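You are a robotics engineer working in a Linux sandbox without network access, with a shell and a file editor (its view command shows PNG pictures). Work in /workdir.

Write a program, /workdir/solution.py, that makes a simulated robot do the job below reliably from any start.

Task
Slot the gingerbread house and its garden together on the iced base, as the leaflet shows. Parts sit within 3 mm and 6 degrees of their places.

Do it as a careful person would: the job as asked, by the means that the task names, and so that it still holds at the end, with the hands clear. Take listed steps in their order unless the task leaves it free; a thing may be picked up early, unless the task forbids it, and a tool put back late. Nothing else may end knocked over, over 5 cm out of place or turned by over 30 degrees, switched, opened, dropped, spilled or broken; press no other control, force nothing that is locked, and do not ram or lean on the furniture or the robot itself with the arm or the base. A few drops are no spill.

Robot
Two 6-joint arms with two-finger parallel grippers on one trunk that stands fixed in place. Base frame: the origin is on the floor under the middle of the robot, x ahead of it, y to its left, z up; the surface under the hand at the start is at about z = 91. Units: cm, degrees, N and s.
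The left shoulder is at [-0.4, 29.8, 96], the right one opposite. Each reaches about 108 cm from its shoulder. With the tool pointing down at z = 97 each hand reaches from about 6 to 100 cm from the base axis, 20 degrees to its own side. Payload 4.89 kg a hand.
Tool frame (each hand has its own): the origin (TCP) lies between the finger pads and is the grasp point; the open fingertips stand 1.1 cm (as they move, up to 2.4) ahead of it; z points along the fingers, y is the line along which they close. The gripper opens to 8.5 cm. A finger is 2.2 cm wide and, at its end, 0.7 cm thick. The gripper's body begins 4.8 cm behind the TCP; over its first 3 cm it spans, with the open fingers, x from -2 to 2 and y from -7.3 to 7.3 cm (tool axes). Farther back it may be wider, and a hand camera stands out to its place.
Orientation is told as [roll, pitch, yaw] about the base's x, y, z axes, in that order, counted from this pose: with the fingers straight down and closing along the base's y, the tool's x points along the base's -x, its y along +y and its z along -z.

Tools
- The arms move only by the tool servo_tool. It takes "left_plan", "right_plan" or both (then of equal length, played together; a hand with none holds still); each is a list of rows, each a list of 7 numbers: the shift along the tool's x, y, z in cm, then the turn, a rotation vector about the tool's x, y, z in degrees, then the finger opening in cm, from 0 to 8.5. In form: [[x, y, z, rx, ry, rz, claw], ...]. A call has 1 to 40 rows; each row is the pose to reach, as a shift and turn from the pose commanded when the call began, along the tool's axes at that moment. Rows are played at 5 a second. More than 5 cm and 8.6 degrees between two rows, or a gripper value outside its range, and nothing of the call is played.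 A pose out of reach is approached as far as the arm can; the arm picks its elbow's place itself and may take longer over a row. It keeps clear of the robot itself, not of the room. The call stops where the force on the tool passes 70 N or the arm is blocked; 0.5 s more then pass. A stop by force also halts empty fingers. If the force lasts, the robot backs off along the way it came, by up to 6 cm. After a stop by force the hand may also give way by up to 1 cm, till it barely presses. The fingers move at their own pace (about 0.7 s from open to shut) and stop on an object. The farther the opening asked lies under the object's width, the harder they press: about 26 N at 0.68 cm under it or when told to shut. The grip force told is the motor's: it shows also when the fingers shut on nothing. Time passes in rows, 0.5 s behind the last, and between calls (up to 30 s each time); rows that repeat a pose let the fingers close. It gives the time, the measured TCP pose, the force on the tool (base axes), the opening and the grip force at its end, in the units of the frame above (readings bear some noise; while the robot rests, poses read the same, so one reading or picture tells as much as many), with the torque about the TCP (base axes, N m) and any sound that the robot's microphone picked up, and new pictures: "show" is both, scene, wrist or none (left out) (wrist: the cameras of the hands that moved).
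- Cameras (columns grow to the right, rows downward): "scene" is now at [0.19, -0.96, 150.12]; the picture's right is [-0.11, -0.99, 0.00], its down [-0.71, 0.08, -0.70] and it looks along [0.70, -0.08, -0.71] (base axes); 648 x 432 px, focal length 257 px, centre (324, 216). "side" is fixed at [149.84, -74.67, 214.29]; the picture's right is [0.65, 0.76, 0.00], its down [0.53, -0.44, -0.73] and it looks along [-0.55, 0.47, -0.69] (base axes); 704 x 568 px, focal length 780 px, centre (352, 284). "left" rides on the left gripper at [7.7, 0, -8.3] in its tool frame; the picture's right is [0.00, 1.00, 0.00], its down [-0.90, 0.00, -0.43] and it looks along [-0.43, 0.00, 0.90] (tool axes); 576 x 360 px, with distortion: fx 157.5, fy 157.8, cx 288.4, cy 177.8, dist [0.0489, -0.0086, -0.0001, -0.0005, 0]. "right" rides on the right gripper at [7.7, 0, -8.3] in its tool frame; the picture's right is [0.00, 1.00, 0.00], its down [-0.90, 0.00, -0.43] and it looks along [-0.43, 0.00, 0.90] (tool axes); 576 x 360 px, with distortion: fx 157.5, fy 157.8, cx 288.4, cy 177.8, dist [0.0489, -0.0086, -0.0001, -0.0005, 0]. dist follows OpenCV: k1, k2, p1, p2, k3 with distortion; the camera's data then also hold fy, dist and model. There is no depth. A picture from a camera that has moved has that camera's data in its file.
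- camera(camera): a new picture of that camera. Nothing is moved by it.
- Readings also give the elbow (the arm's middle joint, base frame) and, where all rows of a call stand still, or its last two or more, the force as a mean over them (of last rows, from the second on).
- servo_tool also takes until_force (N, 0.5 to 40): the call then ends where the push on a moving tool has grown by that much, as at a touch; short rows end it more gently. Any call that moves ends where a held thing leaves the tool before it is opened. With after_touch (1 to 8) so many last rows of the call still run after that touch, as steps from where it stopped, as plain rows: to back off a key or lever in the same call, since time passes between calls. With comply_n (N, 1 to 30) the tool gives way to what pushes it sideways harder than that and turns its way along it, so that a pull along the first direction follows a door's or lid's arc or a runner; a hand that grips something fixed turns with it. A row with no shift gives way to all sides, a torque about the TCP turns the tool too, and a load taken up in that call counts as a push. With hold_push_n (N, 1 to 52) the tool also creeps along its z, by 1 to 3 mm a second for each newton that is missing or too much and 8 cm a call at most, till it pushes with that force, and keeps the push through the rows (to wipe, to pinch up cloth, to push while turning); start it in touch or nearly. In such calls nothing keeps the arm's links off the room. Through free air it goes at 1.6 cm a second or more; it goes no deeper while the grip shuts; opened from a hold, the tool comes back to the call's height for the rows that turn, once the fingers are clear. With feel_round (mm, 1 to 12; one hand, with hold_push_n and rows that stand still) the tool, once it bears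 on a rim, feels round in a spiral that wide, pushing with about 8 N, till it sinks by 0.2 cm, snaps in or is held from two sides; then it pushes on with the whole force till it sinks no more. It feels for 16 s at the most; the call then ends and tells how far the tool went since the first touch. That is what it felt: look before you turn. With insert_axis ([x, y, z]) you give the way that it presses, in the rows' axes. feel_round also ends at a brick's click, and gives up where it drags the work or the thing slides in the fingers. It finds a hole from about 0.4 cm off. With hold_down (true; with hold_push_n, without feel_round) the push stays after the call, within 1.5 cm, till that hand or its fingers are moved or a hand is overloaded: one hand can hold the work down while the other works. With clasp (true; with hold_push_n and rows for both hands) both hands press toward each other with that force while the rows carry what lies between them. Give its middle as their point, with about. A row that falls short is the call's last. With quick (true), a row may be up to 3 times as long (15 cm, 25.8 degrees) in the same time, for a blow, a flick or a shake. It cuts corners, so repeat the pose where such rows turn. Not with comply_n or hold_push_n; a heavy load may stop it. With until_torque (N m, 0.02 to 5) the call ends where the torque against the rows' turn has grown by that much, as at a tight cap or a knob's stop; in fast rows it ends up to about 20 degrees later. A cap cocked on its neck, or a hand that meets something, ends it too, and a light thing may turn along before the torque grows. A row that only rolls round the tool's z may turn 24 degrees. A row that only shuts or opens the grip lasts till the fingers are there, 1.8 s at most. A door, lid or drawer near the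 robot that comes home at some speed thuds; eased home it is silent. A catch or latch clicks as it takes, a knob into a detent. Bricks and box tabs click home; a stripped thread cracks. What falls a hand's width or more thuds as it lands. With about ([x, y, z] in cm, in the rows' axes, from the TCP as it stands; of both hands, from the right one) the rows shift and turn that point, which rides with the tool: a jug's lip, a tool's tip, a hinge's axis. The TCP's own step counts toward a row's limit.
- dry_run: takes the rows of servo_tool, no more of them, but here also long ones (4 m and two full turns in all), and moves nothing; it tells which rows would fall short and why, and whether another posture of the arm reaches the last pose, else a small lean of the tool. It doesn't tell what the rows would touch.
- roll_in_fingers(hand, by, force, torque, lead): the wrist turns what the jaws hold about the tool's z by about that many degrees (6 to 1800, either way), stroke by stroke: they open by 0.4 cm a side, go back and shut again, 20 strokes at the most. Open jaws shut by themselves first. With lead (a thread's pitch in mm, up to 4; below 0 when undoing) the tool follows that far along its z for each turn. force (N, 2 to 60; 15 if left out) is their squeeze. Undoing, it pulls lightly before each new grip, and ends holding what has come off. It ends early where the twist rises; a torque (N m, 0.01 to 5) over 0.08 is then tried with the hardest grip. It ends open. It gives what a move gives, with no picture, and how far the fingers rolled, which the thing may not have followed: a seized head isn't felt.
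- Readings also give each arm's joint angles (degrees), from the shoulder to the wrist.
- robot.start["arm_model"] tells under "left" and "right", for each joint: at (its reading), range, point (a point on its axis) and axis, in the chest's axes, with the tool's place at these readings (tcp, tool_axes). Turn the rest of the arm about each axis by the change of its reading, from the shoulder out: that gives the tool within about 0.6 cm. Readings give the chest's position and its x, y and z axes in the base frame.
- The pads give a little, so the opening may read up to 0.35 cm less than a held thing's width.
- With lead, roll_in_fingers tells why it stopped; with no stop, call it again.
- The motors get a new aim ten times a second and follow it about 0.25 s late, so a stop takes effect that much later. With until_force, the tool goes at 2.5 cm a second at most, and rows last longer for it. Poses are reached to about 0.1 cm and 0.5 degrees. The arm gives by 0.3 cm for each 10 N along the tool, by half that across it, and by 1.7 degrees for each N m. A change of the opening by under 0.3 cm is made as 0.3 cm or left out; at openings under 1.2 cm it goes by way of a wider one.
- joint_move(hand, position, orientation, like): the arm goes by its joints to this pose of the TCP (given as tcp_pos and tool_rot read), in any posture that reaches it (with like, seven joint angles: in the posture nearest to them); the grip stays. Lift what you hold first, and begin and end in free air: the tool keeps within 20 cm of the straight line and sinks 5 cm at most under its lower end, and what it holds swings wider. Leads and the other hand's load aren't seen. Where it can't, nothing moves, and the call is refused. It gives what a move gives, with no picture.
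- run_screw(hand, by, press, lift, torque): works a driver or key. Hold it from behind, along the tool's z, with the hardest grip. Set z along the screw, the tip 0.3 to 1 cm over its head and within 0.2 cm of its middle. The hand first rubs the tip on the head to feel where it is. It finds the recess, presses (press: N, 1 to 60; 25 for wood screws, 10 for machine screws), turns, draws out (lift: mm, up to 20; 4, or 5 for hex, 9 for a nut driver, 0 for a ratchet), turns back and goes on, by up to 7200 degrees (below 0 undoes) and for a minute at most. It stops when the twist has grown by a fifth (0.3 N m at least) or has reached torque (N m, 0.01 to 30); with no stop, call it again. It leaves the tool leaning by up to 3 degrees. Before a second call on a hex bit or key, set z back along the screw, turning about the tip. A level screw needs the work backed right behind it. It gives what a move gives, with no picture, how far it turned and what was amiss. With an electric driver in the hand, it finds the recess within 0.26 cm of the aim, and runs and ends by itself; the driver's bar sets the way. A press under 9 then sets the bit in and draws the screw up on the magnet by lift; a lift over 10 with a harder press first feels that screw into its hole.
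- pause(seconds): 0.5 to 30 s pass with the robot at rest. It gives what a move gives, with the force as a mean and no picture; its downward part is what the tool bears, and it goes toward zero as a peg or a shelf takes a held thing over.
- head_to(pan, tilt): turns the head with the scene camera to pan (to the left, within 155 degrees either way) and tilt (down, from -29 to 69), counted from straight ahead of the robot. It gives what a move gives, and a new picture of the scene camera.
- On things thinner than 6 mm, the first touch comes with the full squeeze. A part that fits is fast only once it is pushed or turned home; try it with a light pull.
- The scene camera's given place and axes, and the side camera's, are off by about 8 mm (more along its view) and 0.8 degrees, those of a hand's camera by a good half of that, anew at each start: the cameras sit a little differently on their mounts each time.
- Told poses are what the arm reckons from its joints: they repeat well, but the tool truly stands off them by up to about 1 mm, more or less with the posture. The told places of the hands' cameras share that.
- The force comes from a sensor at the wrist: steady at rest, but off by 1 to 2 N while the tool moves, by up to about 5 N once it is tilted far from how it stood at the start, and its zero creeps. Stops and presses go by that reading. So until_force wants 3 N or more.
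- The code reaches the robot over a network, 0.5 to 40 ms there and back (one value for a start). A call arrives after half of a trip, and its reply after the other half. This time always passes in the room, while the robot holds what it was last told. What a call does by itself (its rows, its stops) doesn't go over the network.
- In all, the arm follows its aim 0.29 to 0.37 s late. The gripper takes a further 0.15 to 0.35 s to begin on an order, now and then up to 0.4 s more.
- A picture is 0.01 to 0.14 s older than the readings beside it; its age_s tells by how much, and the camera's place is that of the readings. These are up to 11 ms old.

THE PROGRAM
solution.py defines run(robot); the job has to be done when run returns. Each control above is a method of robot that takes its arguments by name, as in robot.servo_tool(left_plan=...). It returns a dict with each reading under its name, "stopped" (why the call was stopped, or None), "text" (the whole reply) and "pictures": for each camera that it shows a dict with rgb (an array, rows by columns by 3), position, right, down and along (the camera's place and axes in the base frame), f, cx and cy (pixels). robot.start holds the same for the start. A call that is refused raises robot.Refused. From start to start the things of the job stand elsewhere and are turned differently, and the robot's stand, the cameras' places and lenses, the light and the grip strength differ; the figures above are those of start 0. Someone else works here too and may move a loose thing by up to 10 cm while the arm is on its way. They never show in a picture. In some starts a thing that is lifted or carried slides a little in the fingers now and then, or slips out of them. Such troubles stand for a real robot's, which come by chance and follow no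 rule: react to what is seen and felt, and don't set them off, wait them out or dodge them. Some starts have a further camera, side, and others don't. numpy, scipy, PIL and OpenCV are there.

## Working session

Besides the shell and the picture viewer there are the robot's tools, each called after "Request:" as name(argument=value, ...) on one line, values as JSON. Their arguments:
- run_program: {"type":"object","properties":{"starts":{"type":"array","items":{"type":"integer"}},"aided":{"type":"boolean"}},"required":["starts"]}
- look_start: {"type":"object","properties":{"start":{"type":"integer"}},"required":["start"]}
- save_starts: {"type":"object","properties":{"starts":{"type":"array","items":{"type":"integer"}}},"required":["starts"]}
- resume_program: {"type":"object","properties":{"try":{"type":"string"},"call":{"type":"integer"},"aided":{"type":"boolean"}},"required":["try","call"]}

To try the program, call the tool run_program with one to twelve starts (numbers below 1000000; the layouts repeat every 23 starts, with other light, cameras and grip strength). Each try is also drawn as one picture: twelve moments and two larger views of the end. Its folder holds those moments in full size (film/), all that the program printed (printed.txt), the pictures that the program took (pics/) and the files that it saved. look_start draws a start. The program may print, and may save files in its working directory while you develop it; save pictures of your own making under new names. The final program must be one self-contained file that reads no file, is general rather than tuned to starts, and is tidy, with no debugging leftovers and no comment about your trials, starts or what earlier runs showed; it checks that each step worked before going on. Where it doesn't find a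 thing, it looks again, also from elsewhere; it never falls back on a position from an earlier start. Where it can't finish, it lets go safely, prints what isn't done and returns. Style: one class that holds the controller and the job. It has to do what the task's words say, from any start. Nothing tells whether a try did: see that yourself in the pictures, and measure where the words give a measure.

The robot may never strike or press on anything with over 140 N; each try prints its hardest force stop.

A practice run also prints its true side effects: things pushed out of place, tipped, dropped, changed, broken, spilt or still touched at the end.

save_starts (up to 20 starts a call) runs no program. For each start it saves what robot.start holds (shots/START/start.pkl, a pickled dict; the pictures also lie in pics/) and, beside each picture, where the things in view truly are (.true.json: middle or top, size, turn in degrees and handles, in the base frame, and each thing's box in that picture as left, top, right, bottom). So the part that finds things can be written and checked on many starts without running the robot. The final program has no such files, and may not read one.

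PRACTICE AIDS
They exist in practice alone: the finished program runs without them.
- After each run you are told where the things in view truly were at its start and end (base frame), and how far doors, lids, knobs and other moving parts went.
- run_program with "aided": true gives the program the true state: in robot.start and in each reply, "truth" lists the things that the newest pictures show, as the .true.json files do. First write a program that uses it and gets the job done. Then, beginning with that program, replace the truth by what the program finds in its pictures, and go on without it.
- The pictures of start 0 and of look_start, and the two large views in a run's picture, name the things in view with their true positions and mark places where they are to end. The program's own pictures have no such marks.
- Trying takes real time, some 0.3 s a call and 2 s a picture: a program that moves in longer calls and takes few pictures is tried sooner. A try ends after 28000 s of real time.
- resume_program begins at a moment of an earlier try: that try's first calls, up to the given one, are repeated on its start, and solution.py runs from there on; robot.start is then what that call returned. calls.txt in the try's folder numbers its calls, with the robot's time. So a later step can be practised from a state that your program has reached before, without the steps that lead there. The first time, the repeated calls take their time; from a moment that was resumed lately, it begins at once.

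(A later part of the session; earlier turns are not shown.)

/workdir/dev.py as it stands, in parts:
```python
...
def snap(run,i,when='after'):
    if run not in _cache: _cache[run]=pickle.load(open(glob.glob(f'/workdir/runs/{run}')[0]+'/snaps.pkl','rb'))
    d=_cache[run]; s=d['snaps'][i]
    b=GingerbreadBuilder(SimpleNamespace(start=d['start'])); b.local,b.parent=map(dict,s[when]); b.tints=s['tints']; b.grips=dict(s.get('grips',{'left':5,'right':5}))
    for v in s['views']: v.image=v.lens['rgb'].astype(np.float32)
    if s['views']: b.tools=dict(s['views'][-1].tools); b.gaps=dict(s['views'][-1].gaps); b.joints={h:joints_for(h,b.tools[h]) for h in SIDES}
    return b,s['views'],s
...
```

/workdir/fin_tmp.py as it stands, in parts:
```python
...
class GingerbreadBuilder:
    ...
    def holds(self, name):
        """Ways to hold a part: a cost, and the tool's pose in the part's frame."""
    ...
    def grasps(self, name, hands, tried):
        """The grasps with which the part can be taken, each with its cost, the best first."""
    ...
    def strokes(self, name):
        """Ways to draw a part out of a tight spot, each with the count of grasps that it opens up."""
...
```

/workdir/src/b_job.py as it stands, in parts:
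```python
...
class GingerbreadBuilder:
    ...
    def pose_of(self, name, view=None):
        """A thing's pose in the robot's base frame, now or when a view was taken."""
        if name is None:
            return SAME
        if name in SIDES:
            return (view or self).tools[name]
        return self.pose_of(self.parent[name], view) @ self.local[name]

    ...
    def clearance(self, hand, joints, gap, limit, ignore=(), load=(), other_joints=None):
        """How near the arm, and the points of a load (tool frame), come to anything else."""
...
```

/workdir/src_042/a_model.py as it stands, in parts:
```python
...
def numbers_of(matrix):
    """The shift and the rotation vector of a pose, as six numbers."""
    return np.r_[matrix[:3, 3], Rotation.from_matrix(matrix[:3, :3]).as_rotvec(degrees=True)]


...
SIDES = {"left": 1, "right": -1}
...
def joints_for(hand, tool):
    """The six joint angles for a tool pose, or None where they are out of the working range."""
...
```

Request:
run_program(starts=[87,900058,93,94,96,97,98,100,102,104,105,106])

```text
start 87: the program ran to its end; ended at 1485 s after 425 calls; force stops 0; side effects: none; picture: runs/052_start87/film.png
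truly, at the start (base frame, cm): iced base middle [56.8, 12.1, 93.4], turned 11.0 degrees; window gable middle [81.9, 37.4, 99.1], turned -93.0 degrees; door gable middle [77.5, 37.6, 99.1], turned -93.0 degrees; gingerbread wall middle [73.0, 37.9, 95.5], turned -93.0 degrees; gingerbread roof middle [50.1, 39.2, 93.3], turned -156.0 degrees; gingerbread wall middle [68.5, 38.2, 95.5], turned -93.0 degrees; gingerbread roof middle [45.1, -14.8, 93.1], turned 154.0 degrees; candy stick middle [61.9, -16.6, 93.6], turned -3.0 degrees; lower tree half middle [75.6, -12.3, 96.9], turned -93.0 degrees; lower tree half middle [75.0, -22.3, 96.9], turned -93.0 degrees; pointed tree half middle [79.8, -12.6, 97.4], turned -93.0 degrees; pointed tree half middle [79.2, -22.6, 97.4], turned -93.0 degrees; gingerbread fence middle [71.4, -12.1, 94.8], turned -93.0 degrees; gingerbread fence middle [70.8, -22.1, 94.8], turned -93.0 degrees; red lollipop middle [80.3, 12.0, 93.0], turned -99.0 degrees; yellow lollipop middle [84.2, 4.4, 92.5], turned -85.0 degrees
truly, at the end (base frame, cm): iced base middle [56.8, 12.1, 93.4], turned 11.0 degrees; window gable middle [50.7, 19.6, 100.0], turned 11.0 degrees; door gable middle [52.4, 10.8, 100.0], turned 11.0 degrees; gingerbread wall middle [56.5, 16.1, 97.6], turned 101.0 degrees; gingerbread roof middle [55.9, 16.2, 104.0], turned 11.0 degrees; gingerbread wall middle [46.6, 14.3, 97.6], turned 101.0 degrees; gingerbread roof middle [47.2, 14.2, 104.0], turned -169.0 degrees; candy stick middle [63.8, -13.4, 92.8], turned 176.0 degrees; lower tree half middle [75.6, -12.3, 96.9], turned -93.0 degrees; lower tree half middle [75.0, -22.3, 96.9], turned -93.0 degrees; pointed tree half middle [79.8, -12.6, 97.4], turned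 -93.0 degrees; pointed tree half middle [79.2, -22.6, 97.4], turned -93.0 degrees; gingerbread fence middle [71.4, -12.1, 94.8], turned -93.0 degrees; gingerbread fence middle [70.8, -22.1, 94.8], turned -93.0 degrees; red lollipop middle [80.3, 12.0, 93.0], turned -99.0 degrees; yellow lollipop middle [84.2, 4.4, 92.5], turned -85.0 degrees
Not done: candy stick, lower tree half 1, lower tree half 2, pointed tree half 1, pointed tree half 2, red lollipop, yellow lollipop, fence 1, fence 2
cpu 168

start 900058: the program ran to its end; ended at 2796 s after 804 calls; force stops 0; side effects: none; picture: runs/052_start900058/film.png
truly, at the start (base frame, cm): iced base middle [64.8, 3.3, 93.4], turned 88.0 degrees; window gable middle [72.7, 32.5, 99.1], turned -92.0 degrees; door gable middle [68.2, 32.6, 99.1], turned -92.0 degrees; gingerbread wall middle [63.7, 32.7, 95.5], turned -92.0 degrees; gingerbread roof middle [48.7, 40.9, 93.5], turned -167.0 degrees; gingerbread wall middle [59.2, 32.9, 95.5], turned -92.0 degrees; gingerbread roof middle [40.9, -23.1, 93.5], turned 145.0 degrees; candy stick middle [54.2, -22.0, 93.6], turned -2.0 degrees; lower tree half middle [67.7, -17.4, 96.9], turned -92.0 degrees; lower tree half middle [67.4, -27.4, 96.9], turned -92.0 degrees; pointed tree half middle [71.9, -17.5, 97.4], turned -92.0 degrees; pointed tree half middle [71.6, -27.5, 97.4], turned -92.0 degrees; gingerbread fence middle [63.5, -17.3, 94.8], turned -92.0 degrees; gingerbread fence middle [63.2, -27.3, 94.8], turned -92.0 degrees; red lollipop middle [47.1, 11.6, 93.0], turned -9.0 degrees; yellow lollipop middle [40.9, -6.7, 92.5], turned -140.0 degrees
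truly, at the end (base frame, cm): iced base middle [64.8, 3.4, 93.4], turned 88.0 degrees; window gable middle [56.2, -0.8, 100.0], turned 88.0 degrees; door gable middle [65.2, -1.2, 100.0], turned 88.0 degrees; gingerbread wall middle [60.8, 4.1, 97.6], turned 178.0 degrees; gingerbread roof middle [60.9, 3.5, 104.0], turned -92.0 degrees; gingerbread wall middle [60.4, -5.9, 97.6], turned 178.0 degrees; gingerbread roof middle [60.5, -5.4, 104.0], turned 88.0 degrees; candy stick middle [60.7, -1.0, 107.3], turned -92.0 degrees; lower tree half middle [59.8, 13.0, 97.8], turned 87.0 degrees; lower tree half middle [69.7, 12.6, 97.8], turned 87.0 degrees; pointed tree half middle [59.7, 13.0, 99.5], turned 177.0 degrees; pointed tree half middle [69.7, 12.7, 99.5], turned 177.0 degrees; gingerbread fence middle [73.6, -7.2, 95.7], turned 87.0 degrees; gingerbread fence middle [74.0, 4.1, 95.7], turned 88.0 degrees; red lollipop middle [70.0, -5.3, 96.6], turned -149.0 degrees; yellow lollipop middle [70.3, 2.6, 96.6], turned -130.0 degrees
The house and its garden are complete.
cpu 330

start 93: the program ran to its end; ended at 2785 s after 783 calls; force stops 0; side effects: none; picture: runs/052_start93/film.png
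truly, at the start (base frame, cm): iced base middle [65.8, 7.9, 93.4], turned -88.0 degrees; window gable middle [84.9, 34.3, 99.1], turned -87.0 degrees; door gable middle [80.4, 34.1, 99.1], turned -87.0 degrees; gingerbread wall middle [75.9, 33.8, 95.5], turned -87.0 degrees; gingerbread roof middle [56.7, 30.2, 93.5], turned -76.0 degrees; gingerbread wall middle [71.4, 33.6, 95.5], turned -87.0 degrees; gingerbread roof middle [57.1, -22.8, 93.4], turned 60.0 degrees; candy stick middle [71.1, -21.5, 93.6], turned 3.0 degrees; lower tree half middle [84.2, -15.8, 96.9], turned -87.0 degrees; lower tree half middle [84.8, -25.8, 96.9], turned -87.0 degrees; pointed tree half middle [88.4, -15.6, 97.4], turned -87.0 degrees; pointed tree half middle [89.0, -25.5, 97.4], turned -87.0 degrees; gingerbread fence middle [80.0, -16.0, 94.8], turned -87.0 degrees; gingerbread fence middle [80.6, -26.0, 94.8], turned -87.0 degrees; red lollipop middle [88.3, -7.8, 93.0], turned 52.0 degrees; yellow lollipop middle [81.2, -7.7, 93.0], turned 8.0 degrees
truly, at the end (base frame, cm): iced base middle [65.8, 7.8, 93.4], turned -88.0 degrees; window gable middle [74.1, 12.6, 100.0], turned -88.0 degrees; door gable middle [65.1, 12.4, 100.0], turned -88.0 degrees; gingerbread wall middle [69.8, 7.5, 97.6], turned 2.0 degrees; gingerbread roof middle [69.4, 17.0, 104.0], turned -88.0 degrees; gingerbread wall middle [69.4, 17.5, 97.6], turned 2.0 degrees; gingerbread roof middle [69.7, 8.1, 104.0], turned 92.0 degrees; candy stick middle [69.7, 12.5, 107.3], turned 92.0 degrees; lower tree half middle [71.5, -1.5, 97.8], turned -88.0 degrees; lower tree half middle [61.5, -1.8, 97.8], turned -88.0 degrees; pointed tree half middle [71.6, -1.5, 99.5], turned -178.0 degrees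; pointed tree half middle [61.5, -1.8, 99.5], turned 2.0 degrees; gingerbread fence middle [56.2, 17.7, 95.7], turned -88.0 degrees; gingerbread fence middle [56.6, 6.4, 95.7], turned -88.0 degrees; red lollipop middle [60.0, 16.2, 96.6], turned 46.0 degrees; yellow lollipop middle [60.3, 8.2, 96.6], turned 118.0 degrees
The house and its garden are complete.
cpu 320

start 94: the program ran to its end; ended at 2682 s after 769 calls; force stops 0; side effects: none; picture: runs/052_start94/film.png
truly, at the start (base frame, cm): iced base middle [68.5, 1.6, 93.4], turned -89.0 degrees; window gable middle [82.5, 29.3, 99.1], turned -89.0 degrees; door gable middle [78.0, 29.2, 99.1], turned -89.0 degrees; gingerbread wall middle [73.5, 29.1, 95.5], turned -89.0 degrees; gingerbread roof middle [48.5, 5.6, 93.1], turned -20.0 degrees; gingerbread wall middle [69.0, 29.1, 95.5], turned -89.0 degrees; gingerbread roof middle [50.3, -22.2, 93.1], turned 7.0 degrees; candy stick middle [66.5, -26.0, 93.6], turned 1.0 degrees; lower tree half middle [79.9, -20.7, 96.9], turned -89.0 degrees; lower tree half middle [80.0, -30.7, 96.9], turned -89.0 degrees; pointed tree half middle [84.1, -20.7, 97.4], turned -89.0 degrees; pointed tree half middle [84.2, -30.7, 97.4], turned -89.0 degrees; gingerbread fence middle [75.7, -20.8, 94.8], turned -89.0 degrees; gingerbread fence middle [75.8, -30.8, 94.8], turned -89.0 degrees; red lollipop middle [85.6, -39.4, 91.8], turned -104.0 degrees; yellow lollipop middle [52.2, -11.9, 92.5], turned 121.0 degrees
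truly, at the end (base frame, cm): iced base middle [68.5, 1.6, 93.4], turned -89.0 degrees; window gable middle [76.9, 6.2, 100.0], turned -89.0 degrees; door gable middle [67.9, 6.1, 100.0], turned -89.0 degrees; gingerbread wall middle [72.5, 1.1, 97.6], turned 1.0 degrees; gingerbread roof middle [72.4, 10.6, 104.0], turned 91.0 degrees; gingerbread wall middle [72.3, 11.1, 97.6], turned 1.0 degrees; gingerbread roof middle [72.4, 1.7, 104.0], turned 91.0 degrees; candy stick middle [72.4, 6.2, 107.3], turned -89.0 degrees; lower tree half middle [74.1, -7.8, 97.8], turned -89.0 degrees; lower tree half middle [64.2, -8.0, 97.8], turned -89.0 degrees; pointed tree half middle [74.1, -7.8, 99.5], turned 1.0 degrees; pointed tree half middle [64.2, -7.9, 99.5], turned 1.0 degrees; gingerbread fence middle [59.1, 11.5, 95.7], turned -89.0 degrees; gingerbread fence middle [59.3, 0.3, 95.7], turned -89.0 degrees; red lollipop middle [62.8, 10.0, 96.6], turned -2.0 degrees; yellow lollipop middle [62.9, 2.0, 96.6], turned 119.0 degrees
The house and its garden are complete.
cpu 315

start 96: the program ran to its end; ended at 2762 s after 791 calls; force stops 0; side effects: none; picture: runs/052_start96/film.png
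truly, at the start (base frame, cm): iced base middle [53.4, 13.4, 93.4], turned -29.0 degrees; window gable middle [81.1, 37.2, 99.1], turned -92.0 degrees; door gable middle [76.6, 37.4, 99.1], turned -92.0 degrees; gingerbread wall middle [72.1, 37.5, 95.5], turned -92.0 degrees; gingerbread roof middle [57.0, 41.7, 93.5], turned 50.0 degrees; gingerbread wall middle [67.6, 37.7, 95.5], turned -92.0 degrees; gingerbread roof middle [50.5, -24.3, 93.5], turned 175.0 degrees; candy stick middle [62.3, -17.2, 93.6], turned -2.0 degrees; lower tree half middle [75.9, -12.6, 96.9], turned -92.0 degrees; lower tree half middle [75.5, -22.6, 96.9], turned -92.0 degrees; pointed tree half middle [80.1, -12.8, 97.4], turned -92.0 degrees; pointed tree half middle [79.7, -22.8, 97.4], turned -92.0 degrees; gingerbread fence middle [71.7, -12.5, 94.8], turned -92.0 degrees; gingerbread fence middle [71.3, -22.5, 94.8], turned -92.0 degrees; red lollipop middle [82.7, -5.9, 92.6], turned -66.0 degrees; yellow lollipop middle [78.2, 6.1, 93.0], turned -67.0 degrees
truly, at the end (base frame, cm): iced base middle [53.4, 13.4, 93.4], turned -29.0 degrees; window gable middle [53.6, 23.0, 100.0], turned -29.0 degrees; door gable middle [49.2, 15.1, 100.0], turned -29.0 degrees; gingerbread wall middle [55.8, 16.6, 97.6], turned 61.0 degrees; gingerbread roof middle [55.3, 16.9, 104.0], turned -29.0 degrees; gingerbread wall middle [47.1, 21.5, 97.6], turned 60.0 degrees; gingerbread roof middle [47.6, 21.3, 104.0], turned -29.0 degrees; candy stick middle [51.4, 19.1, 107.3], turned 151.0 degrees; lower tree half middle [64.4, 13.5, 97.8], turned -29.0 degrees; lower tree half middle [59.5, 4.8, 97.8], turned -29.0 degrees; pointed tree half middle [64.4, 13.4, 99.5], turned -119.0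 degrees; pointed tree half middle [59.5, 4.8, 99.5], turned 61.0 degrees; gingerbread fence middle [40.1, 10.3, 95.7], turned -29.0 degrees; gingerbread fence middle [49.9, 4.8, 95.7], turned -29.0 degrees; red lollipop middle [43.4, 12.8, 96.6], turned -49.0 degrees; yellow lollipop middle [50.3, 8.8, 96.6], turned 178.0 degrees
The house and its garden are complete.
cpu 325

start 97: the program ran to its end; ended at 3016 s after 823 calls; force stops 0; side effects: none; picture: runs/052_start97/film.png
truly, at the start (base frame, cm): iced base middle [52.1, 9.6, 93.4], turned -82.0 degrees; window gable middle [67.1, 37.3, 99.1], turned -79.0 degrees; door gable middle [62.7, 36.5, 99.1], turned -79.0 degrees; gingerbread wall middle [58.2, 35.6, 95.5], turned -79.0 degrees; gingerbread roof middle [40.0, 33.8, 93.5], turned 64.0 degrees; gingerbread wall middle [53.8, 34.8, 95.5], turned -79.0 degrees; gingerbread roof middle [45.6, -18.9, 93.4], turned -25.0 degrees; candy stick middle [60.8, -19.9, 93.6], turned 11.0 degrees; lower tree half middle [73.0, -12.5, 96.9], turned -79.0 degrees; lower tree half middle [74.8, -22.3, 96.9], turned -79.0 degrees; pointed tree half middle [77.1, -11.7, 97.4], turned -79.0 degrees; pointed tree half middle [79.0, -21.5, 97.4], turned -79.0 degrees; gingerbread fence middle [68.9, -13.3, 94.8], turned -79.0 degrees; gingerbread fence middle [70.7, -23.1, 94.8], turned -79.0 degrees; red lollipop middle [59.6, -11.2, 93.0], turned 51.0 degrees; yellow lollipop middle [54.0, -33.6, 92.6], turned -25.0 degrees
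truly, at the end (base frame, cm): iced base middle [52.1, 9.6, 93.4], turned -82.0 degrees; window gable middle [59.9, 15.2, 100.0], turned -82.0 degrees; door gable middle [51.0, 14.0, 100.0], turned -82.0 degrees; gingerbread wall middle [56.1, 9.6, 97.6], turned 8.0 degrees; gingerbread roof middle [56.0, 10.2, 104.0], turned -82.0 degrees; gingerbread wall middle [54.7, 19.5, 97.6], turned 8.0 degrees; gingerbread roof middle [54.9, 19.0, 104.0], turned 98.0 degrees; candy stick middle [55.5, 14.6, 107.3], turned 98.0 degrees; lower tree half middle [58.8, 0.9, 97.8], turned -82.0 degrees; lower tree half middle [48.9, -0.5, 97.8], turned -82.0 degrees; pointed tree half middle [58.8, 0.9, 99.5], turned 8.0 degrees; pointed tree half middle [48.9, -0.5, 99.5], turned 8.0 degrees; gingerbread fence middle [41.6, 18.3, 95.7], turned -82.0 degrees; gingerbread fence middle [43.2, 7.2, 95.7], turned -82.0 degrees; red lollipop middle [45.5, 17.3, 96.6], turned 102.0 degrees; yellow lollipop middle [46.6, 9.3, 96.6], turned 113.0 degrees
The house and its garden are complete.
cpu 418

start 98: the program ran to its end; ended at 2681 s after 767 calls; force stops 0; side effects: none; picture: runs/052_start98/film.png
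truly, at the start (base frame, cm): iced base middle [60.6, 9.6, 93.4], turned -73.0 degrees; window gable middle [85.2, 36.2, 99.1], turned -89.0 degrees; door gable middle [80.7, 36.0, 99.1], turned -89.0 degrees; gingerbread wall middle [76.2, 35.9, 95.5], turned -89.0 degrees; gingerbread roof middle [53.3, 41.8, 93.3], turned 68.0 degrees; gingerbread wall middle [71.7, 35.8, 95.5], turned -89.0 degrees; gingerbread roof middle [54.0, -25.4, 93.3], turned 122.0 degrees; candy stick middle [69.6, -19.2, 93.6], turned 1.0 degrees; lower tree half middle [82.9, -13.9, 96.9], turned -89.0 degrees; lower tree half middle [83.1, -23.9, 96.9], turned -89.0 degrees; pointed tree half middle [87.1, -13.8, 97.4], turned -89.0 degrees; pointed tree half middle [87.3, -23.8, 97.4], turned -89.0 degrees; gingerbread fence middle [78.7, -14.0, 94.8], turned -89.0 degrees; gingerbread fence middle [78.9, -24.0, 94.8], turned -89.0 degrees; red lollipop middle [87.1, -5.4, 93.0], turned -145.0 degrees; yellow lollipop middle [83.8, 1.4, 93.0], turned 132.0 degrees
truly, at the end (base frame, cm): iced base middle [60.6, 9.6, 93.4], turned -73.0 degrees; window gable middle [67.4, 16.4, 100.0], turned -73.0 degrees; door gable middle [58.8, 13.8, 100.0], turned -73.0 degrees; gingerbread wall middle [64.6, 10.3, 97.6], turned 17.0 degrees; gingerbread roof middle [64.4, 10.8, 104.0], turned -73.0 degrees; gingerbread wall middle [61.6, 19.8, 97.6], turned 17.0 degrees; gingerbread roof middle [61.9, 19.4, 104.0], turned -73.0 degrees; candy stick middle [63.0, 15.1, 107.3], turned 107.0 degrees; lower tree half middle [68.5, 2.1, 97.8], turned -73.0 degrees; lower tree half middle [59.0, -0.8, 97.8], turned -73.0 degrees; pointed tree half middle [68.5, 2.0, 99.5], turned -163.0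 degrees; pointed tree half middle [58.9, -0.8, 99.5], turned 17.0 degrees; gingerbread fence middle [48.9, 16.6, 95.7], turned -73.0 degrees; gingerbread fence middle [52.1, 6.0, 95.7], turned -73.0 degrees; red lollipop middle [52.8, 16.2, 96.6], turned 143.0 degrees; yellow lollipop middle [55.2, 8.5, 96.6], turned 88.0 degrees
The house and its garden are complete.
cpu 323

start 100: the program ran to its end; ended at 2920 s after 828 calls; force stops 0; side effects: none; picture: runs/052_start100/film.png
truly, at the start (base frame, cm): iced base middle [64.7, 15.5, 93.4], turned 87.0 degrees; window gable middle [73.2, 43.5, 99.1], turned -85.0 degrees; door gable middle [68.7, 43.2, 99.1], turned -85.0 degrees; gingerbread wall middle [64.2, 42.8, 95.5], turned -85.0 degrees; gingerbread roof middle [52.9, 40.3, 93.5], turned 7.0 degrees; gingerbread wall middle [59.8, 42.4, 95.5], turned -85.0 degrees; gingerbread roof middle [42.1, -3.6, 93.0], turned -154.0 degrees; candy stick middle [60.8, -12.7, 93.6], turned 5.0 degrees; lower tree half middle [73.7, -6.6, 96.9], turned -85.0 degrees; lower tree half middle [74.6, -16.6, 96.9], turned -85.0 degrees; pointed tree half middle [77.9, -6.3, 97.4], turned -85.0 degrees; pointed tree half middle [78.7, -16.2, 97.4], turned -85.0 degrees; gingerbread fence middle [69.6, -6.9, 94.8], turned -85.0 degrees; gingerbread fence middle [70.4, -16.9, 94.8], turned -85.0 degrees; red lollipop middle [78.5, -24.5, 94.2], turned 119.0 degrees; yellow lollipop middle [48.1, 9.5, 93.0], turned 32.0 degrees
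truly, at the end (base frame, cm): iced base middle [64.7, 15.5, 93.4], turned 87.0 degrees; window gable middle [56.0, 11.4, 100.0], turned 87.0 degrees; door gable middle [65.0, 10.9, 100.0], turned 87.0 degrees; gingerbread wall middle [60.8, 16.2, 97.6], turned 177.0 degrees; gingerbread roof middle [60.9, 15.6, 104.0], turned 87.0 degrees; gingerbread wall middle [60.3, 6.2, 97.6], turned 177.0 degrees; gingerbread roof middle [60.2, 6.7, 104.0], turned 87.0 degrees; candy stick middle [60.6, 11.2, 107.3], turned -93.0 degrees; lower tree half middle [59.8, 25.2, 97.8], turned 87.0 degrees; lower tree half middle [69.7, 24.7, 97.8], turned 87.0 degrees; pointed tree half middle [59.9, 25.2, 99.5], turned 177.0 degrees; pointed tree half middle [69.8, 24.6, 99.5], turned -3.0 degrees; gingerbread fence middle [73.4, 4.9, 95.7], turned 87.0 degrees; gingerbread fence middle [74.0, 16.0, 95.7], turned -93.0 degrees; red lollipop middle [69.8, 6.7, 96.6], turned 41.0 degrees; yellow lollipop middle [70.3, 14.7, 96.6], turned -159.0 degrees
The house and its garden are complete.
cpu 342

start 102: the program ran to its end; ended at 2736 s after 775 calls; force stops 0; side effects: none; picture: runs/052_start102/film.png
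truly, at the start (base frame, cm): iced base middle [60.6, 6.8, 93.4], turned -158.0 degrees; window gable middle [76.2, 32.9, 99.1], turned -92.0 degrees; door gable middle [71.7, 33.1, 99.1], turned -92.0 degrees; gingerbread wall middle [67.2, 33.2, 95.5], turned -92.0 degrees; gingerbread roof middle [48.3, 42.5, 93.5], turned -46.0 degrees; gingerbread wall middle [62.7, 33.3, 95.5], turned -92.0 degrees; gingerbread roof middle [82.3, -24.2, 93.0], turned 1.0 degrees; candy stick middle [57.8, -21.6, 93.6], turned -2.0 degrees; lower tree half middle [71.3, -16.9, 96.9], turned -92.0 degrees; lower tree half middle [71.0, -26.9, 96.9], turned -92.0 degrees; pointed tree half middle [75.5, -17.1, 97.4], turned -92.0 degrees; pointed tree half middle [75.2, -27.1, 97.4], turned -92.0 degrees; gingerbread fence middle [67.1, -16.8, 94.8], turned -92.0 degrees; gingerbread fence middle [66.8, -26.8, 94.8], turned -92.0 degrees; red lollipop middle [54.1, -29.5, 93.0], turned -69.0 degrees; yellow lollipop middle [54.0, -34.8, 92.5], turned 175.0 degrees
truly, at the end (base frame, cm): iced base middle [60.6, 6.8, 93.4], turned -158.0 degrees; window gable middle [67.9, 0.6, 100.0], turned -158.0 degrees; door gable middle [64.6, 9.0, 100.0], turned -158.0 degrees; gingerbread wall middle [61.6, 2.9, 97.6], turned -68.0 degrees; gingerbread roof middle [70.4, 6.4, 104.0], turned -158.0 degrees; gingerbread wall middle [70.8, 6.7, 97.6], turned -68.0 degrees; gingerbread roof middle [62.1, 3.2, 104.0], turned 22.0 degrees; candy stick middle [66.3, 4.7, 107.3], turned 22.0 degrees; lower tree half middle [53.7, -1.8, 97.8], turned -158.0 degrees; lower tree half middle [50.1, 7.4, 97.8], turned -158.0 degrees; pointed tree half middle [53.8, -1.8, 99.5], turned -68.0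 degrees; pointed tree half middle [50.0, 7.4, 99.5], turned -68.0 degrees; gingerbread fence middle [66.6, 19.1, 95.7], turned -158.0 degrees; gingerbread fence middle [56.1, 14.9, 95.7], turned -158.0 degrees; red lollipop middle [66.4, 15.0, 96.6], turned 72.0 degrees; yellow lollipop middle [58.9, 12.1, 96.6], turned 62.0 degrees
The house and its garden are complete.
cpu 321

start 104: the program ran to its end; ended at 2651 s after 761 calls; force stops 0; side effects: none; picture: runs/052_start104/film.png
truly, at the start (base frame, cm): iced base middle [59.2, 13.2, 93.4], turned -81.0 degrees; window gable middle [69.5, 42.5, 99.1], turned -81.0 degrees; door gable middle [65.0, 41.9, 99.1], turned -81.0 degrees; gingerbread wall middle [60.6, 41.2, 95.5], turned -81.0 degrees; gingerbread roof middle [40.8, 35.6, 93.5], turned 87.0 degrees; gingerbread wall middle [56.1, 40.5, 95.5], turned -81.0 degrees; gingerbread roof middle [48.3, -11.4, 93.5], turned 112.0 degrees; candy stick middle [60.9, -14.4, 93.6], turned 9.0 degrees; lower tree half middle [73.4, -7.4, 96.9], turned -81.0 degrees; lower tree half middle [74.9, -17.3, 96.9], turned -81.0 degrees; pointed tree half middle [77.6, -6.8, 97.4], turned -81.0 degrees; pointed tree half middle [79.1, -16.7, 97.4], turned -81.0 degrees; gingerbread fence middle [69.3, -8.1, 94.8], turned -81.0 degrees; gingerbread fence middle [70.8, -18.0, 94.8], turned -81.0 degrees; red lollipop middle [64.0, -22.6, 93.0], turned 5.0 degrees; yellow lollipop middle [76.1, 3.7, 93.0], turned -94.0 degrees
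truly, at the end (base frame, cm): iced base middle [59.2, 13.2, 93.4], turned -81.0 degrees; window gable middle [66.9, 18.9, 100.0], turned -82.0 degrees; door gable middle [58.1, 17.6, 100.0], turned -82.0 degrees; gingerbread wall middle [63.2, 13.2, 97.6], turned 9.0 degrees; gingerbread roof middle [61.8, 22.6, 104.0], turned 98.0 degrees; gingerbread wall middle [61.7, 23.2, 97.6], turned 9.0 degrees; gingerbread roof middle [63.2, 13.8, 104.0], turned -82.0 degrees; candy stick middle [62.5, 18.2, 107.3], turned 98.0 degrees; lower tree half middle [66.0, 4.5, 97.8], turned -82.0 degrees; lower tree half middle [56.1, 3.1, 97.8], turned -81.0 degrees; pointed tree half middle [66.1, 4.6, 99.5], turned 8.0 degrees; pointed tree half middle [56.1, 3.1, 99.5], turned 8.0 degrees; gingerbread fence middle [48.6, 21.8, 95.7], turned -81.0 degrees; gingerbread fence middle [50.3, 10.7, 95.7], turned -81.0 degrees; red lollipop middle [52.6, 20.7, 96.6], turned 132.0 degrees; yellow lollipop middle [53.7, 12.8, 96.6], turned 130.0 degrees
The house and its garden are complete.
cpu 315

start 105: the program ran to its end; ended at 2653 s after 764 calls; force stops 0; side effects: none; picture: runs/052_start105/film.png
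truly, at the start (base frame, cm): iced base middle [59.0, -9.3, 93.4], turned -98.0 degrees; window gable middle [77.1, 16.0, 99.1], turned -98.0 degrees; door gable middle [72.6, 16.6, 99.1], turned -98.0 degrees; gingerbread wall middle [68.2, 17.2, 95.5], turned -98.0 degrees; gingerbread roof middle [52.6, 26.6, 93.5], turned 58.0 degrees; gingerbread wall middle [63.7, 17.8, 95.5], turned -98.0 degrees; gingerbread roof middle [42.5, -29.7, 93.5], turned 90.0 degrees; candy stick middle [52.9, -36.2, 93.6], turned -8.0 degrees; lower tree half middle [66.9, -33.1, 96.9], turned -98.0 degrees; lower tree half middle [65.5, -43.0, 96.9], turned -98.0 degrees; pointed tree half middle [71.0, -33.7, 97.4], turned -98.0 degrees; pointed tree half middle [69.7, -43.6, 97.4], turned -98.0 degrees; gingerbread fence middle [62.7, -32.5, 94.8], turned -98.0 degrees; gingerbread fence middle [61.4, -42.4, 94.8], turned -98.0 degrees; red lollipop middle [47.5, -40.6, 93.0], turned -161.0 degrees; yellow lollipop middle [75.9, -23.7, 94.2], turned -46.0 degrees
truly, at the end (base frame, cm): iced base middle [59.0, -9.3, 93.4], turned -98.0 degrees; window gable middle [68.1, -6.0, 100.0], turned -98.0 degrees; door gable middle [59.1, -4.7, 100.0], turned -98.0 degrees; gingerbread wall middle [62.9, -10.3, 97.6], turned -8.0 degrees; gingerbread roof middle [64.1, -0.9, 104.0], turned -98.0 degrees; gingerbread wall middle [64.3, -0.4, 97.6], turned -8.0 degrees; gingerbread roof middle [63.0, -9.8, 104.0], turned -98.0 degrees; candy stick middle [63.7, -5.4, 107.3], turned 82.0 degrees; lower tree half middle [63.2, -19.4, 97.8], turned -98.0 degrees; lower tree half middle [53.2, -18.1, 97.8], turned -98.0 degrees; pointed tree half middle [63.1, -19.5, 99.5], turned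 -8.0 degrees; pointed tree half middle [53.2, -18.1, 99.5], turned -8.0 degrees; gingerbread fence middle [51.3, 2.0, 95.7], turned -98.0 degrees; gingerbread fence middle [49.8, -9.2, 95.7], turned -97.0 degrees; red lollipop middle [54.7, -0.2, 96.6], turned 111.0 degrees; yellow lollipop middle [53.7, -8.1, 96.6], turned 2.0 degrees
The house and its garden are complete.
cpu 307

start 106: the program ran to its end; ended at 2784 s after 842 calls; force stops 0; side effects: none; picture: runs/052_start106/film.png
truly, at the start (base frame, cm): iced base middle [43.4, -0.6, 93.4], turned 119.0 degrees; window gable middle [73.3, 26.2, 99.1], turned -91.0 degrees; door gable middle [68.8, 26.3, 99.1], turned -91.0 degrees; gingerbread wall middle [64.3, 26.4, 95.5], turned -91.0 degrees; gingerbread roof middle [39.2, 29.3, 93.1], turned -109.0 degrees; gingerbread wall middle [59.8, 26.5, 95.5], turned -91.0 degrees; gingerbread roof middle [40.7, -30.2, 93.4], turned 105.0 degrees; candy stick middle [55.1, -28.4, 93.6], turned -1.0 degrees; lower tree half middle [68.6, -23.7, 96.9], turned -91.0 degrees; lower tree half middle [68.4, -33.7, 96.9], turned -91.0 degrees; pointed tree half middle [72.8, -23.8, 97.4], turned -91.0 degrees; pointed tree half middle [72.5, -33.8, 97.4], turned -92.0 degrees; gingerbread fence middle [64.4, -23.6, 94.8], turned -91.0 degrees; gingerbread fence middle [64.2, -33.6, 94.8], turned -91.0 degrees; red lollipop middle [75.3, -36.4, 93.8], turned 88.0 degrees; yellow lollipop middle [72.2, -4.9, 93.0], turned 129.0 degrees
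truly, at the end (base frame, cm): iced base middle [43.5, -0.6, 93.4], turned 119.0 degrees; window gable middle [38.2, -8.7, 100.0], turned 119.0 degrees; door gable middle [46.1, -4.4, 100.0], turned 119.0 degrees; gingerbread wall middle [39.8, -2.1, 97.6], turned -151.0 degrees; gingerbread roof middle [40.0, -2.6, 104.0], turned -61.0 degrees; gingerbread wall middle [44.6, -10.9, 97.6], turned -151.0 degrees; gingerbread roof middle [44.3, -10.5, 104.0], turned -61.0 degrees; candy stick middle [42.2, -6.5, 107.3], turned -61.0 degrees; lower tree half middle [34.1, 5.0, 97.8], turned 119.0 degrees; lower tree half middle [42.8, 9.8, 97.8], turned 119.0 degrees; pointed tree half middle [34.1, 5.0, 99.5], turned -151.0 degrees; pointed tree half middle [42.8, 9.8, 99.5], turned -151.0 degrees; gingerbread fence middle [56.3, -5.0, 95.7], turned 119.0 degrees; gingerbread fence middle [51.0, 4.8, 95.7], turned 119.0 degrees; red lollipop middle [52.4, -5.4, 96.6], turned 144.0 degrees; yellow lollipop middle [48.5, 1.5, 96.6], turned -82.0 degrees
truly, parts that move: island top drawer slides from 0 (shut) to 418 (open) mm: 0 at the start, 0 to 0 on the way, 0 at the end
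The house and its garden are complete.
cpu 290
```

```bash
cd /workdir; ./lg 052_start87 335 | cut -c1-150; cat synth.out | cut -c1-220 | grep -v "ok \[\] "; wc -l synth.out
```

```text
336 recognise#74 roof 2 True off place [-0.02 -0.16 -0.01 -0.24 0.08 0.11] [0.62, 0.49, 0.87] 
336 assemble roof 2 ==== True (14s)
343 recognise#75 candy stick True off rack [-0.01 0.01 0.04 0.01 0.13 -0.07] [0.74, 0.72, 0.58] 
350 set_fingers right ask 1.00 gap 1.15 grip 5.1 
350 take candy stick right True gap 1.15 grip 5.1 lean 0 joints [12. 20. 95. 114. 90. 105.] F [0.68 -0.01 -0.54] 
352 STOP stopped in row 13 (right hand): the held thing left the tool; the commanded pose is now the measured one
352 travel right FAILED to [51.49 15.26 113.09] 
352 place candy stick False lean 0 joints [15. 18. 83. 102. 90. 86.] 
352 lower candy stick height 11.06 F [0.8 -1.6 -1.7] grip 0.1 
354 let_go candy stick mid [62.07 -12.81 94.68] yaw -71.1 tilt 0.1 
354 set_down candy stick mid [62.07 -12.81 94.68] yaw -71.1 tilt 0.1 
360 tumble candy stick 0.43 0.65 mid [63.8 -13.34 92.9 ] yaw -94.5 tilt 11.7 
360 recognise#77 candy stick True mid [63.8 -13.34 92.9 ] yaw -94.5 tilt 0.2 [0.73, 0.65, 0.61] 
366 tumble candy stick 0.48 0.68 mid [63.81 -13.37 92.84] yaw -94.3 tilt 16.7 
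366 recognise#79 candy stick True mid [63.81 -13.37 92.84] yaw -94.3 tilt 0.0 [0.66, 0.7, 0.68] 
367 reach_for candy stick NO GRASP 
367 drag candy stick None F [-0.1 0.3 0.7] 
374 recognise#81 candy stick True mid [63.8 -13.38 92.87] yaw 85.5 tilt 2.2 [0.65, 0.61, 0.64] 
375 reach_for candy stick NO GRASP 
375 drag candy stick None F [0. 0.1 0.9] 
381 tumble candy stick 0.44 0.70 mid [63.8 -13.38 92.81] yaw -94.4 tilt 135.4 
381 recognise#83 candy stick True mid [63.8 -13.38 92.81] yaw -94.4 tilt 0.0 [0.72, 0.69, 0.69] 
382 reach_for candy stick NO GRASP 
382 drag candy stick None F [0. -0.2 0.6] 
389 recognise#85 candy stick True mid [63.8 -13.37 92.87] yaw 85.4 tilt 18.1 [0.63, 0.66, 0.6] 
390 reach_for candy stick NO GRASP 
390 drag candy stick None F [0.3 -0.4 0.6] 
396 recognise#87 candy stick True mid [63.81 -13.37 92.81] yaw 85.5 tilt 4.0 [0.66, 0.73, 0.72] 
397 reach_for candy stick NO GRASP 
397 drag candy stick None F [0.4 -0.1 0.6] 
403 recognise#89 candy stick True mid [63.83 -13.38 92.84] yaw 85.8 tilt 2.6 [0.75, 0.68, 0.68] 
404 reach_for candy stick NO GRASP 
404 drag candy stick None F [-0.2 0. 0.3] 
410 tumble candy stick 0.45 0.70 mid [63.8 -13.35 92.81] yaw -94.2 tilt 6.6 
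410 recognise#91 candy stick True mid [63.8 -13.35 92.81] yaw -94.2 tilt 0.2 [0.68, 0.73, 0.66] (4s)
411 reach_for candy stick NO GRASP 
411 drag candy stick None F [0.2 -0.3 0.5] 
418 recognise#93 candy stick True mid [63.8 -13.38 92.87] yaw 85.6 tilt 18.9 [0.64, 0.67, 0.67] 
418 assemble candy stick ==== False (40s)
1 board 70 47 -94 base 41 22 145 ok ['pointed tree half 2 held: 2 views'] 85s
2 board 71 22 -93 base 65 -4 -81 ok ['drag red lollipop', 'drag red lollipop', 'set_down red lollipop', 'set_down red lollipop'] 125s
4 board 75 41 -80 base 56 9 -25 FAIL pointed tree half 2 ['pointed tree half 1 held: 2 views'] 97s
5 board 81 47 -89 base 52 22 138 ok ['set_down yellow lollipop'] 93s
8 board 73 30 -98 base 45 7 93 ok ['reach', 'reach', 'roof 2 held: 2 views', 'set_down red lollipop', 'drag yellow lollipop', 'drag yellow lollipop', 'set_down yellow lollipop'] 90s
9 board 62 48 -79 base 46 14 -106 ok ['window gable held: 2 views', 'door gable held: 2 views', 'set_down yellow lollipop'] 116s
10 board 76 45 -83 base 53 10 -92 ok ['set_down red lollipop', 'set_down red lollipop'] 138s
11 board 64 20 -80 base 49 -11 -176 ok ['set_down red lollipop'] 78s
14 board 80 44 -90 base 71 16 23 FAIL lower tree half 2 [] 36s
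16 board 83 49 -99 base 53 23 -110 ok ['set_down yellow lollipop', 'set_down yellow lollipop', 'set_down yellow lollipop'] 94s
17 board 82 21 -88 base 58 -5 139 ok ['drag red lollipop', 'drag red lollipop', 'set_down red lollipop'] 87s
18 board 77 41 -97 base 65 13 3 ok ['drag red lollipop', 'drag red lollipop', 'set_down red lollipop'] 85s
19 synth.out
```

```bash
cd /workdir && ./tri 052; sed -n '/def strokes/,/picking and placing/p' src/b2_job.py
```

```text
== 052_start100 tilt 0.1 827 2885.9 The house and its garden are complete.
571 place red False lean 0; 576 set_down red; 640 ease_home red; 656 ease_home red; 675 place yellow False lean 30; 682 set_down yellow; 
== 052_start102 tilt 0.1 774 2701.3 The house and its garden are complete.
555 place red False lean 0; 560 set_down red; 620 ease_home red; 634 ease_home red; 
== 052_start104 tilt 0.1 759 2613.0 The house and its garden are complete.
606 place yellow False lean 0; 611 set_down yellow; 
== 052_start105 tilt 0.0 763 2616.2 The house and its garden are complete.
620 place yellow False lean 0; 626 set_down yellow; 
== 052_start106 tilt 0.1 841 2748.3 The house and its garden are complete.
622 lower red height 1.07; 632 lower red height 1.06; 637 lower red height 1.08; 650 lower red height 1.05; 662 lower red height 1.03; 
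== 052_start87 tilt 0.0 418 1479.1 Not done: candy stick, lower tree half 1, lower tree half 2,
2 REFUSED no such method; 50 REFUSED no such method; 51 REFUSED no such method; 65 REFUSED no such method; 79 REFUSED no such method; 93 REFUSED no such method; 352 STOP (right hand): the held thing left the tool; 352 place candy stick False lean 0; 352 lower candy stick height 11.06; 354 set_down candy stick; 367 reach_for candy stick NO GRASP; 367 drag candy stick None; 375 reach_for candy stick NO GRASP; 375 drag candy stick None; 382 reach_for candy stick NO GRASP; 382 drag candy stick None; 390 reach_for candy stick NO GRASP; 390 drag candy stick None; 397 reach_for candy stick NO GRASP; 397 drag candy stick None; 404 reach_for candy stick NO GRASP; 404 drag candy stick None; 411 reach_for candy stick NO GRASP; 411 drag candy stick None; 418 assemble candy stick ==== False (40s); 
== 052_start900058 tilt 0.2 803 2760.4 The house and its garden are complete.
599 reach_for yellow NO GRASP; 605 drag yellow right; 613 reach_for yellow NO GRASP; 618 drag yellow right; 639 set_down yellow; 652 place yellow False lean 0; 658 set_down yellow; 
== 052_start93 tilt 0.1 782 2749.2 The house and its garden are complete.
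551 reach_for red NO GRASP; 557 drag red right; 564 reach_for red NO GRASP; 569 drag red right; 582 place red False lean 15; 588 set_down red; 
== 052_start94 tilt 0.1 768 2645.7 The house and its garden are complete.
352 STOP (right hand): the held thing left the tool; 352 place candy stick False lean 9; 352 lower candy stick height 15.70; 354 set_down candy stick; 565 reach_for red NO GRASP; 571 drag red right; 
== 052_start96 tilt 0.0 789 2722.6 The house and its garden are complete.
480 STOP (right hand): the held thing left the tool; 480 place PT 1 False lean 10; 480 lower PT 1 height 8.94; 482 set_down PT 1; 589 place red False lean 15; 595 set_down red; 
== 052_start97 tilt 0.1 822 2979.8 The house and its garden are complete.
460 reach_for PT 1 NO GRASP; 555 reach_for red NO GRASP; 561 drag red right; 568 reach_for red NO GRASP; 573 drag red right; 636 ease_home red; 656 place yellow False lean 15; 662 set_down yellow; 723 ease_home yellow; 
== 052_start98 tilt 0.1 766 2645.8 The house and its garden are complete.
595 ease_home red; 609 ease_home red; 669 ease_home yellow; 
    def strokes(self, name):
        """Ways to draw a part out of a tight spot, each with the count of grasps that it opens up."""
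        was = self.pose_of(name)
        points = carry(was, np.vstack([p.points for p in self.pieces_of(name)])) + 0.3 * UP
        things = [thing for thing in self.local if thing != name and self.pieces_of(thing)]

        def room(shift):
            return min(distance_to(self.pieces_of(thing), carry(inv(self.pose_of(thing)), points + shift),
                                   np.zeros(len(points)), 0.1) for thing in things)

        found = []
        for stroke in (slanted(azimuth, 0, STROKE) for azimuth in range(0, 360, 30)):
            if min(room(share * stroke) for share in (0.2, 0.4, 0.7, 1)) > room(0) - 0.1:
                count = 0
                for self.local[name] in (pose(0.5 * stroke) @ was, pose(1.3 * stroke) @ was):
                    count += len(self.grasps(name, SIDES, ()))
                found.append((count, stroke))
        self.put(name, was)
        return [(count, stroke) for count, stroke in found if count]

    def drags(self, name):
        """Ways to drag a part by a finger tip on its top, the best first: hand, tool pose and stroke."""
        top = carry(self.pose_of(name), self.pieces_of(name)[0].centre)
        top[2] = self.top_at([top])[0]
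        choices = []
        for (count, stroke), hand, turn, lean in product(self.strokes(name), SIDES, range(0, 360, 45),
                                                         (0, 15, -15, 30, -30)):
            tool = (from_axes(top - stroke / 4, -UP, np.cross(UP, stroke)) @ pose(turn=(0, 0, turn))
                    @ pose(turn=(lean, 0, 0)) @ pose((0, -0.7 * np.sign(lean), -finger_tip(0))))
            tools = [tool, pose(stroke) @ tool, pose(LIFT * UP) @ tool, pose(stroke + LIFT * UP) @ tool]
            cost = self.effort(hand, tools) + abs(lean) / 15 + turn % 180 / 45 - np.log(count)
            if np.isfinite(cost):
                choices.append((cost, hand, tools))
        return ((hand, tools) for _, hand, tools in cheapest_first(choices)
                if self.has_room(Grasp(hand, SAME, 0, 0, True), name, tools))

    def bare_spots(self, hand, radius):
        """The middles of level patches of the table or the board with nothing on them."""
        disc = np.array([slanted(turn, 0, r) for turn in range(0, 360, 20) for r in (radius / 2, radius)])
        for x, y in product(range(TABLE_FRONT + radius, 78, 3), range(-45, 60, 3)):
            floor = self.top_at(disc + (x, y, 0), *self.riders(hand))
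            if np.ptp(floor) < 0.1 and floor[0] < BOARD_TOP + 0.3:
                yield np.array([x, y, floor[0]])

    def handy_places(self, grasp, name):
        """Poses on bare spots where the hand can lay its part, the handiest first."""
        tilt = 80 if "lollipop" in name else 90 if grasp.makeshift else 0
        corners = carry(self.local[name], np.vstack([p.corners for p in self.pieces_of(name)]))
        attitudes = []
        for lean in range(-60, 61):
            tool = pose(turn=(0, lean, 0)) @ FINGERS_DOWN
            tool = pose(-carry(tool, corners)[:, 2].min() * UP) @ tool
            touches = carry(tool, gripper_points(grasp.opening)[:, :3])[:, 2].min() < 0.1
            miss = abs(angle((tool @ self.local[name])[:3, 2], UP) - tilt)
            attitudes.append((miss + abs(lean) / 50 + 90 * touches, tool))
        attitude, choices = cheapest_first(attitudes)[0][1], []
        for spot, yaw in product(self.bare_spots(grasp.hand, 10 if "roof" in name else 8), range(0, 360, 30)):
            tool = pose(spot, (0, 0, yaw)) @ attitude
            place = tool @ self.local[name]
            cost = (self.effort(grasp.hand, [tool]) + norm(spot - self.middle_of("base")) / 15
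                    + angle(place[:3, 2], shoulder_of(grasp.hand) - spot) / 60)
            if np.isfinite(cost):
                choices.append((cost, place))
        return [place for _, place in cheapest_first(choices)[:60]]

    # ------------------------------------------------------------ picking and placing
```

```bash
cd /workdir && ls runs/052_start87/pics | awk -F_ '$1>=355 && $1<=366' | grep png | tr '\n' ' '; sed -n '/^SHAPES/,/^}/p' src/a_model.py | sed -n '/"board"/,/"leaflet"/p'; python3 - <<'E'
import cv2,glob,numpy as np
f=sorted(glob.glob('/workdir/runs/052_start87/pics/*_right.png'))
f=[x for x in f if 355<=int(x.split('/')[-1][:3])<=366][-4:]
im=[cv2.imread(x) for x in f]; print(f)
cv2.imwrite('/workdir/v87.png',np.vstack([np.hstack(im[:2]),np.hstack(im[2:4])]))
E
```

```text
355_left.png 363_right.png 365_right.png 366_left.png     "board": [box("wood", (-12.5, 67.5), (-26, 8), (-1.2, 0), 1.5),
              box("wood", (-9.5, 9.5), (-10.8, 6.3), (0, 2.2), 1),
              box("wood", (45.5, 64.5), (-9.05, 6.75), (0, 2.2), 1),
              *[box("wood", (x - 0.5, x + 0.5), (-13.4, -11.4), (0, 1), 1) for x in (51, 59)],
              *[marking(0, y, 16.3 if y >= 0 else 13.1, z=2.2) for y in (-9, -4.5, 0, 4.5)],
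              *[marking(x, y, 6.8, z=2.2) for x, y in product((50, 60), (-3.2, 1, 5.2))],
              *[marking(x, -7.6, 0.66, 0.66, 2.2) for x in (51.5, 58.5)]],
    "leaflet": [leaning("paper", (-21, 21), (0, 26.5)), leaning("hole", (-19.7, 10.6), (24.3, 26)),
['/workdir/runs/052_start87/pics/363_right.png', '/workdir/runs/052_start87/pics/365_right.png']Traceback (most recent call last):
  File "<stdin>", line 5, in <module>
    return _nx.concatenate(arrs, 1, dtype=dtype, casting=casting)
           ~~~~~~~~~~~~~~~^^^^^^^^^^^^^^^^^^^^^^^^^^^^^^^^^^^^^^^
ValueError: need at least one array to concatenate
```

View /workdir/v87.png

```text
The path /workdir/v87.png does not exist. Please provide a valid path.
```

View /workdir/runs/052_start87/pics/363_right.png

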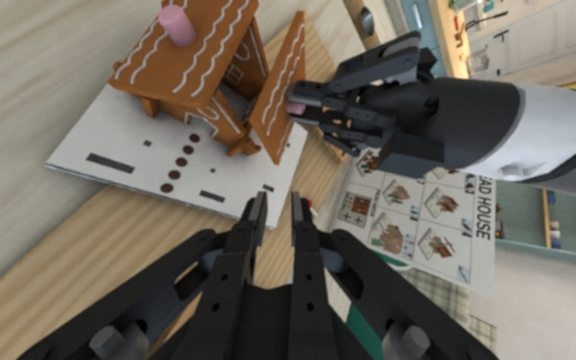

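```bash
cd /workdir && cat > t87.py <<'E'
from dev import *
b,views,S=snap('052_start87',79,'after')
n='candy stick'; print(numbers_of(inv(b.pose_of('board'))@b.pose_of(n)))
print(len(b.grasps(n,SIDES,())), len(b.strokes(n)))
for c,h in list(b.holds(n)):
    T=b.pose_of(n)@h; j=joints_for('right',T)
    if j is not None and c<2.1: print('%.1f'%c, T[:3,2].round(2), [ (m,round(float(b.clearance('right',j,2.4,1,[k for k in [*b.local,'left'] if k!=m])),2)) for m in ('board','fence 1')])
E
timeout 200 python3 t87.py; sed -n '/^def gripper(/,/^def gripper_points/p' src/a_model.py; sed -n '/^def finger_tip/,/^$/p' src/a_model.py
```

```text
[ 51.69 -10.71   0.66   0.     0.01  -1.14]
0 0
2.0 [-0.04 -0.5  -0.87] [('board', -1.01), ('fence 1', 1.0)]
1.3 [-0.03 -0.34 -0.94] [('board', -1.01), ('fence 1', 1.0)]
0.7 [-0.01 -0.17 -0.98] [('board', -0.99), ('fence 1', 1.0)]
0.0 [ 0.  0. -1.] [('board', -0.88), ('fence 1', 1.0)]
0.7 [ 0.01  0.17 -0.98] [('board', -0.97), ('fence 1', 1.0)]
1.3 [ 0.03  0.34 -0.94] [('board', -0.98), ('fence 1', 1.0)]
2.0 [ 0.04  0.5  -0.87] [('board', -0.98), ('fence 1', 1.0)]
2.0 [ 0.04  0.5  -0.87] [('board', -0.98), ('fence 1', 1.0)]
1.3 [ 0.03  0.34 -0.94] [('board', -0.98), ('fence 1', 1.0)]
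0.7 [ 0.01  0.17 -0.98] [('board', -0.97), ('fence 1', 1.0)]
0.0 [ 0.  0. -1.] [('board', -0.88), ('fence 1', 1.0)]
0.7 [-0.01 -0.17 -0.98] [('board', -0.99), ('fence 1', 1.0)]
1.3 [-0.03 -0.34 -0.94] [('board', -1.01), ('fence 1', 1.0)]
2.0 [-0.04 -0.5  -0.87] [('board', -1.01), ('fence 1', 1.0)]
1.9 [-0.03 -0.34 -0.94] [('board', -0.92), ('fence 1', 1.0)]
1.3 [-0.01 -0.17 -0.98] [('board', -0.84), ('fence 1', 1.0)]
0.6 [ 0.  0. -1.] [('board', -0.79), ('fence 1', 1.0)]
1.3 [ 0.01  0.17 -0.98] [('board', -0.84), ('fence 1', 1.0)]
1.9 [ 0.03  0.34 -0.94] [('board', -0.92), ('fence 1', 1.0)]
1.9 [ 0.03  0.34 -0.94] [('board', -0.92), ('fence 1', 1.0)]
1.3 [ 0.01  0.17 -0.98] [('board', -0.84), ('fence 1', 1.0)]
0.6 [ 0.  0. -1.] [('board', -0.79), ('fence 1', 1.0)]
1.3 [-0.01 -0.17 -0.98] [('board', -0.84), ('fence 1', 1.0)]
1.9 [-0.03 -0.34 -0.94] [('board', -0.92), ('fence 1', 1.0)]
2.0 [ 0.34 -0.03 -0.94] [('board', -0.29), ('fence 1', 1.0)]
2.0 [ 0.34 -0.03 -0.94] [('board', -0.29), ('fence 1', 1.0)]
2.0 [-0.34  0.03 -0.94] [('board', -1.0), ('fence 1', -0.02)]
2.0 [-0.34  0.03 -0.94] [('board', -1.0), ('fence 1', -0.02)]
def gripper(gap):
    """The pieces of a hand and its camera at this opening, in its tool frame."""
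    g, tip = gap / 2, finger_tip(gap)
    links = [("black", 1.1, [(g, tip), (g + 0.72, tip), (g + 0.72, tip - 3.8), (g, tip - 3.8)]),
             ("unknown", 1.1, [(g + 0.7, tip - 0.65), (g + 1.45, tip - 0.9),
                               (g + 1.45, tip - 4), (g + 0.7, tip - 4)]),
             ("unknown", 1.4, [(g, tip - 3.8), (g + 1.45, tip - 3.9), (g + 3.1, tip - 4.6),
                               (g + 3.1, tip - 6), (g, tip - 6.3)]),
             ("unknown", 1.4, [(g + 3.1, tip - 4.6), (6.4 + 0.2 * g, -6.6 - 0.5 * g),
                               (6.4 + 0.2 * g, -8.5 - 0.4 * g), (3, -10), (g + 1.5, tip - 6)]),
             ("unknown", 2.0, [(g, tip - 4.9), (g + 1.4, tip - 4.9), (2, -10), (0.6, -10)])]
    pieces = [piece(colour, [(x, sign * y, z) for y, z in outline for x in (-half, half)], 0.5)
              for colour, half, outline in links for sign in (1, -1)]
    palm = [(x, sign * y, z) for half, y, z in ((1.9, 2.8, -4.8), (3.2, 4, -7), (3.8, 4, -9.3))
            for x in (-half, half) for sign in (1, -1)]
    return pieces + [piece("unknown", palm, 0.7), rod("unknown", 4, (-19, -9.3), spacing=2),
                     box("unknown", (-6.2, -3.5), (-2, 2), (-12.5, -8), 0.7),
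                     box("unknown", (4, 9.7), (-2.4, 2.4), (-12, -7.8), 0.7)]


@lru_cache(maxsize=None)
def gripper_points(gap):
def finger_tip(gap):
    """How far the finger tips stand ahead of the TCP."""
    return np.sqrt(5.7 ** 2 - (gap / 2 - 0.6) ** 2) - 3.3
```

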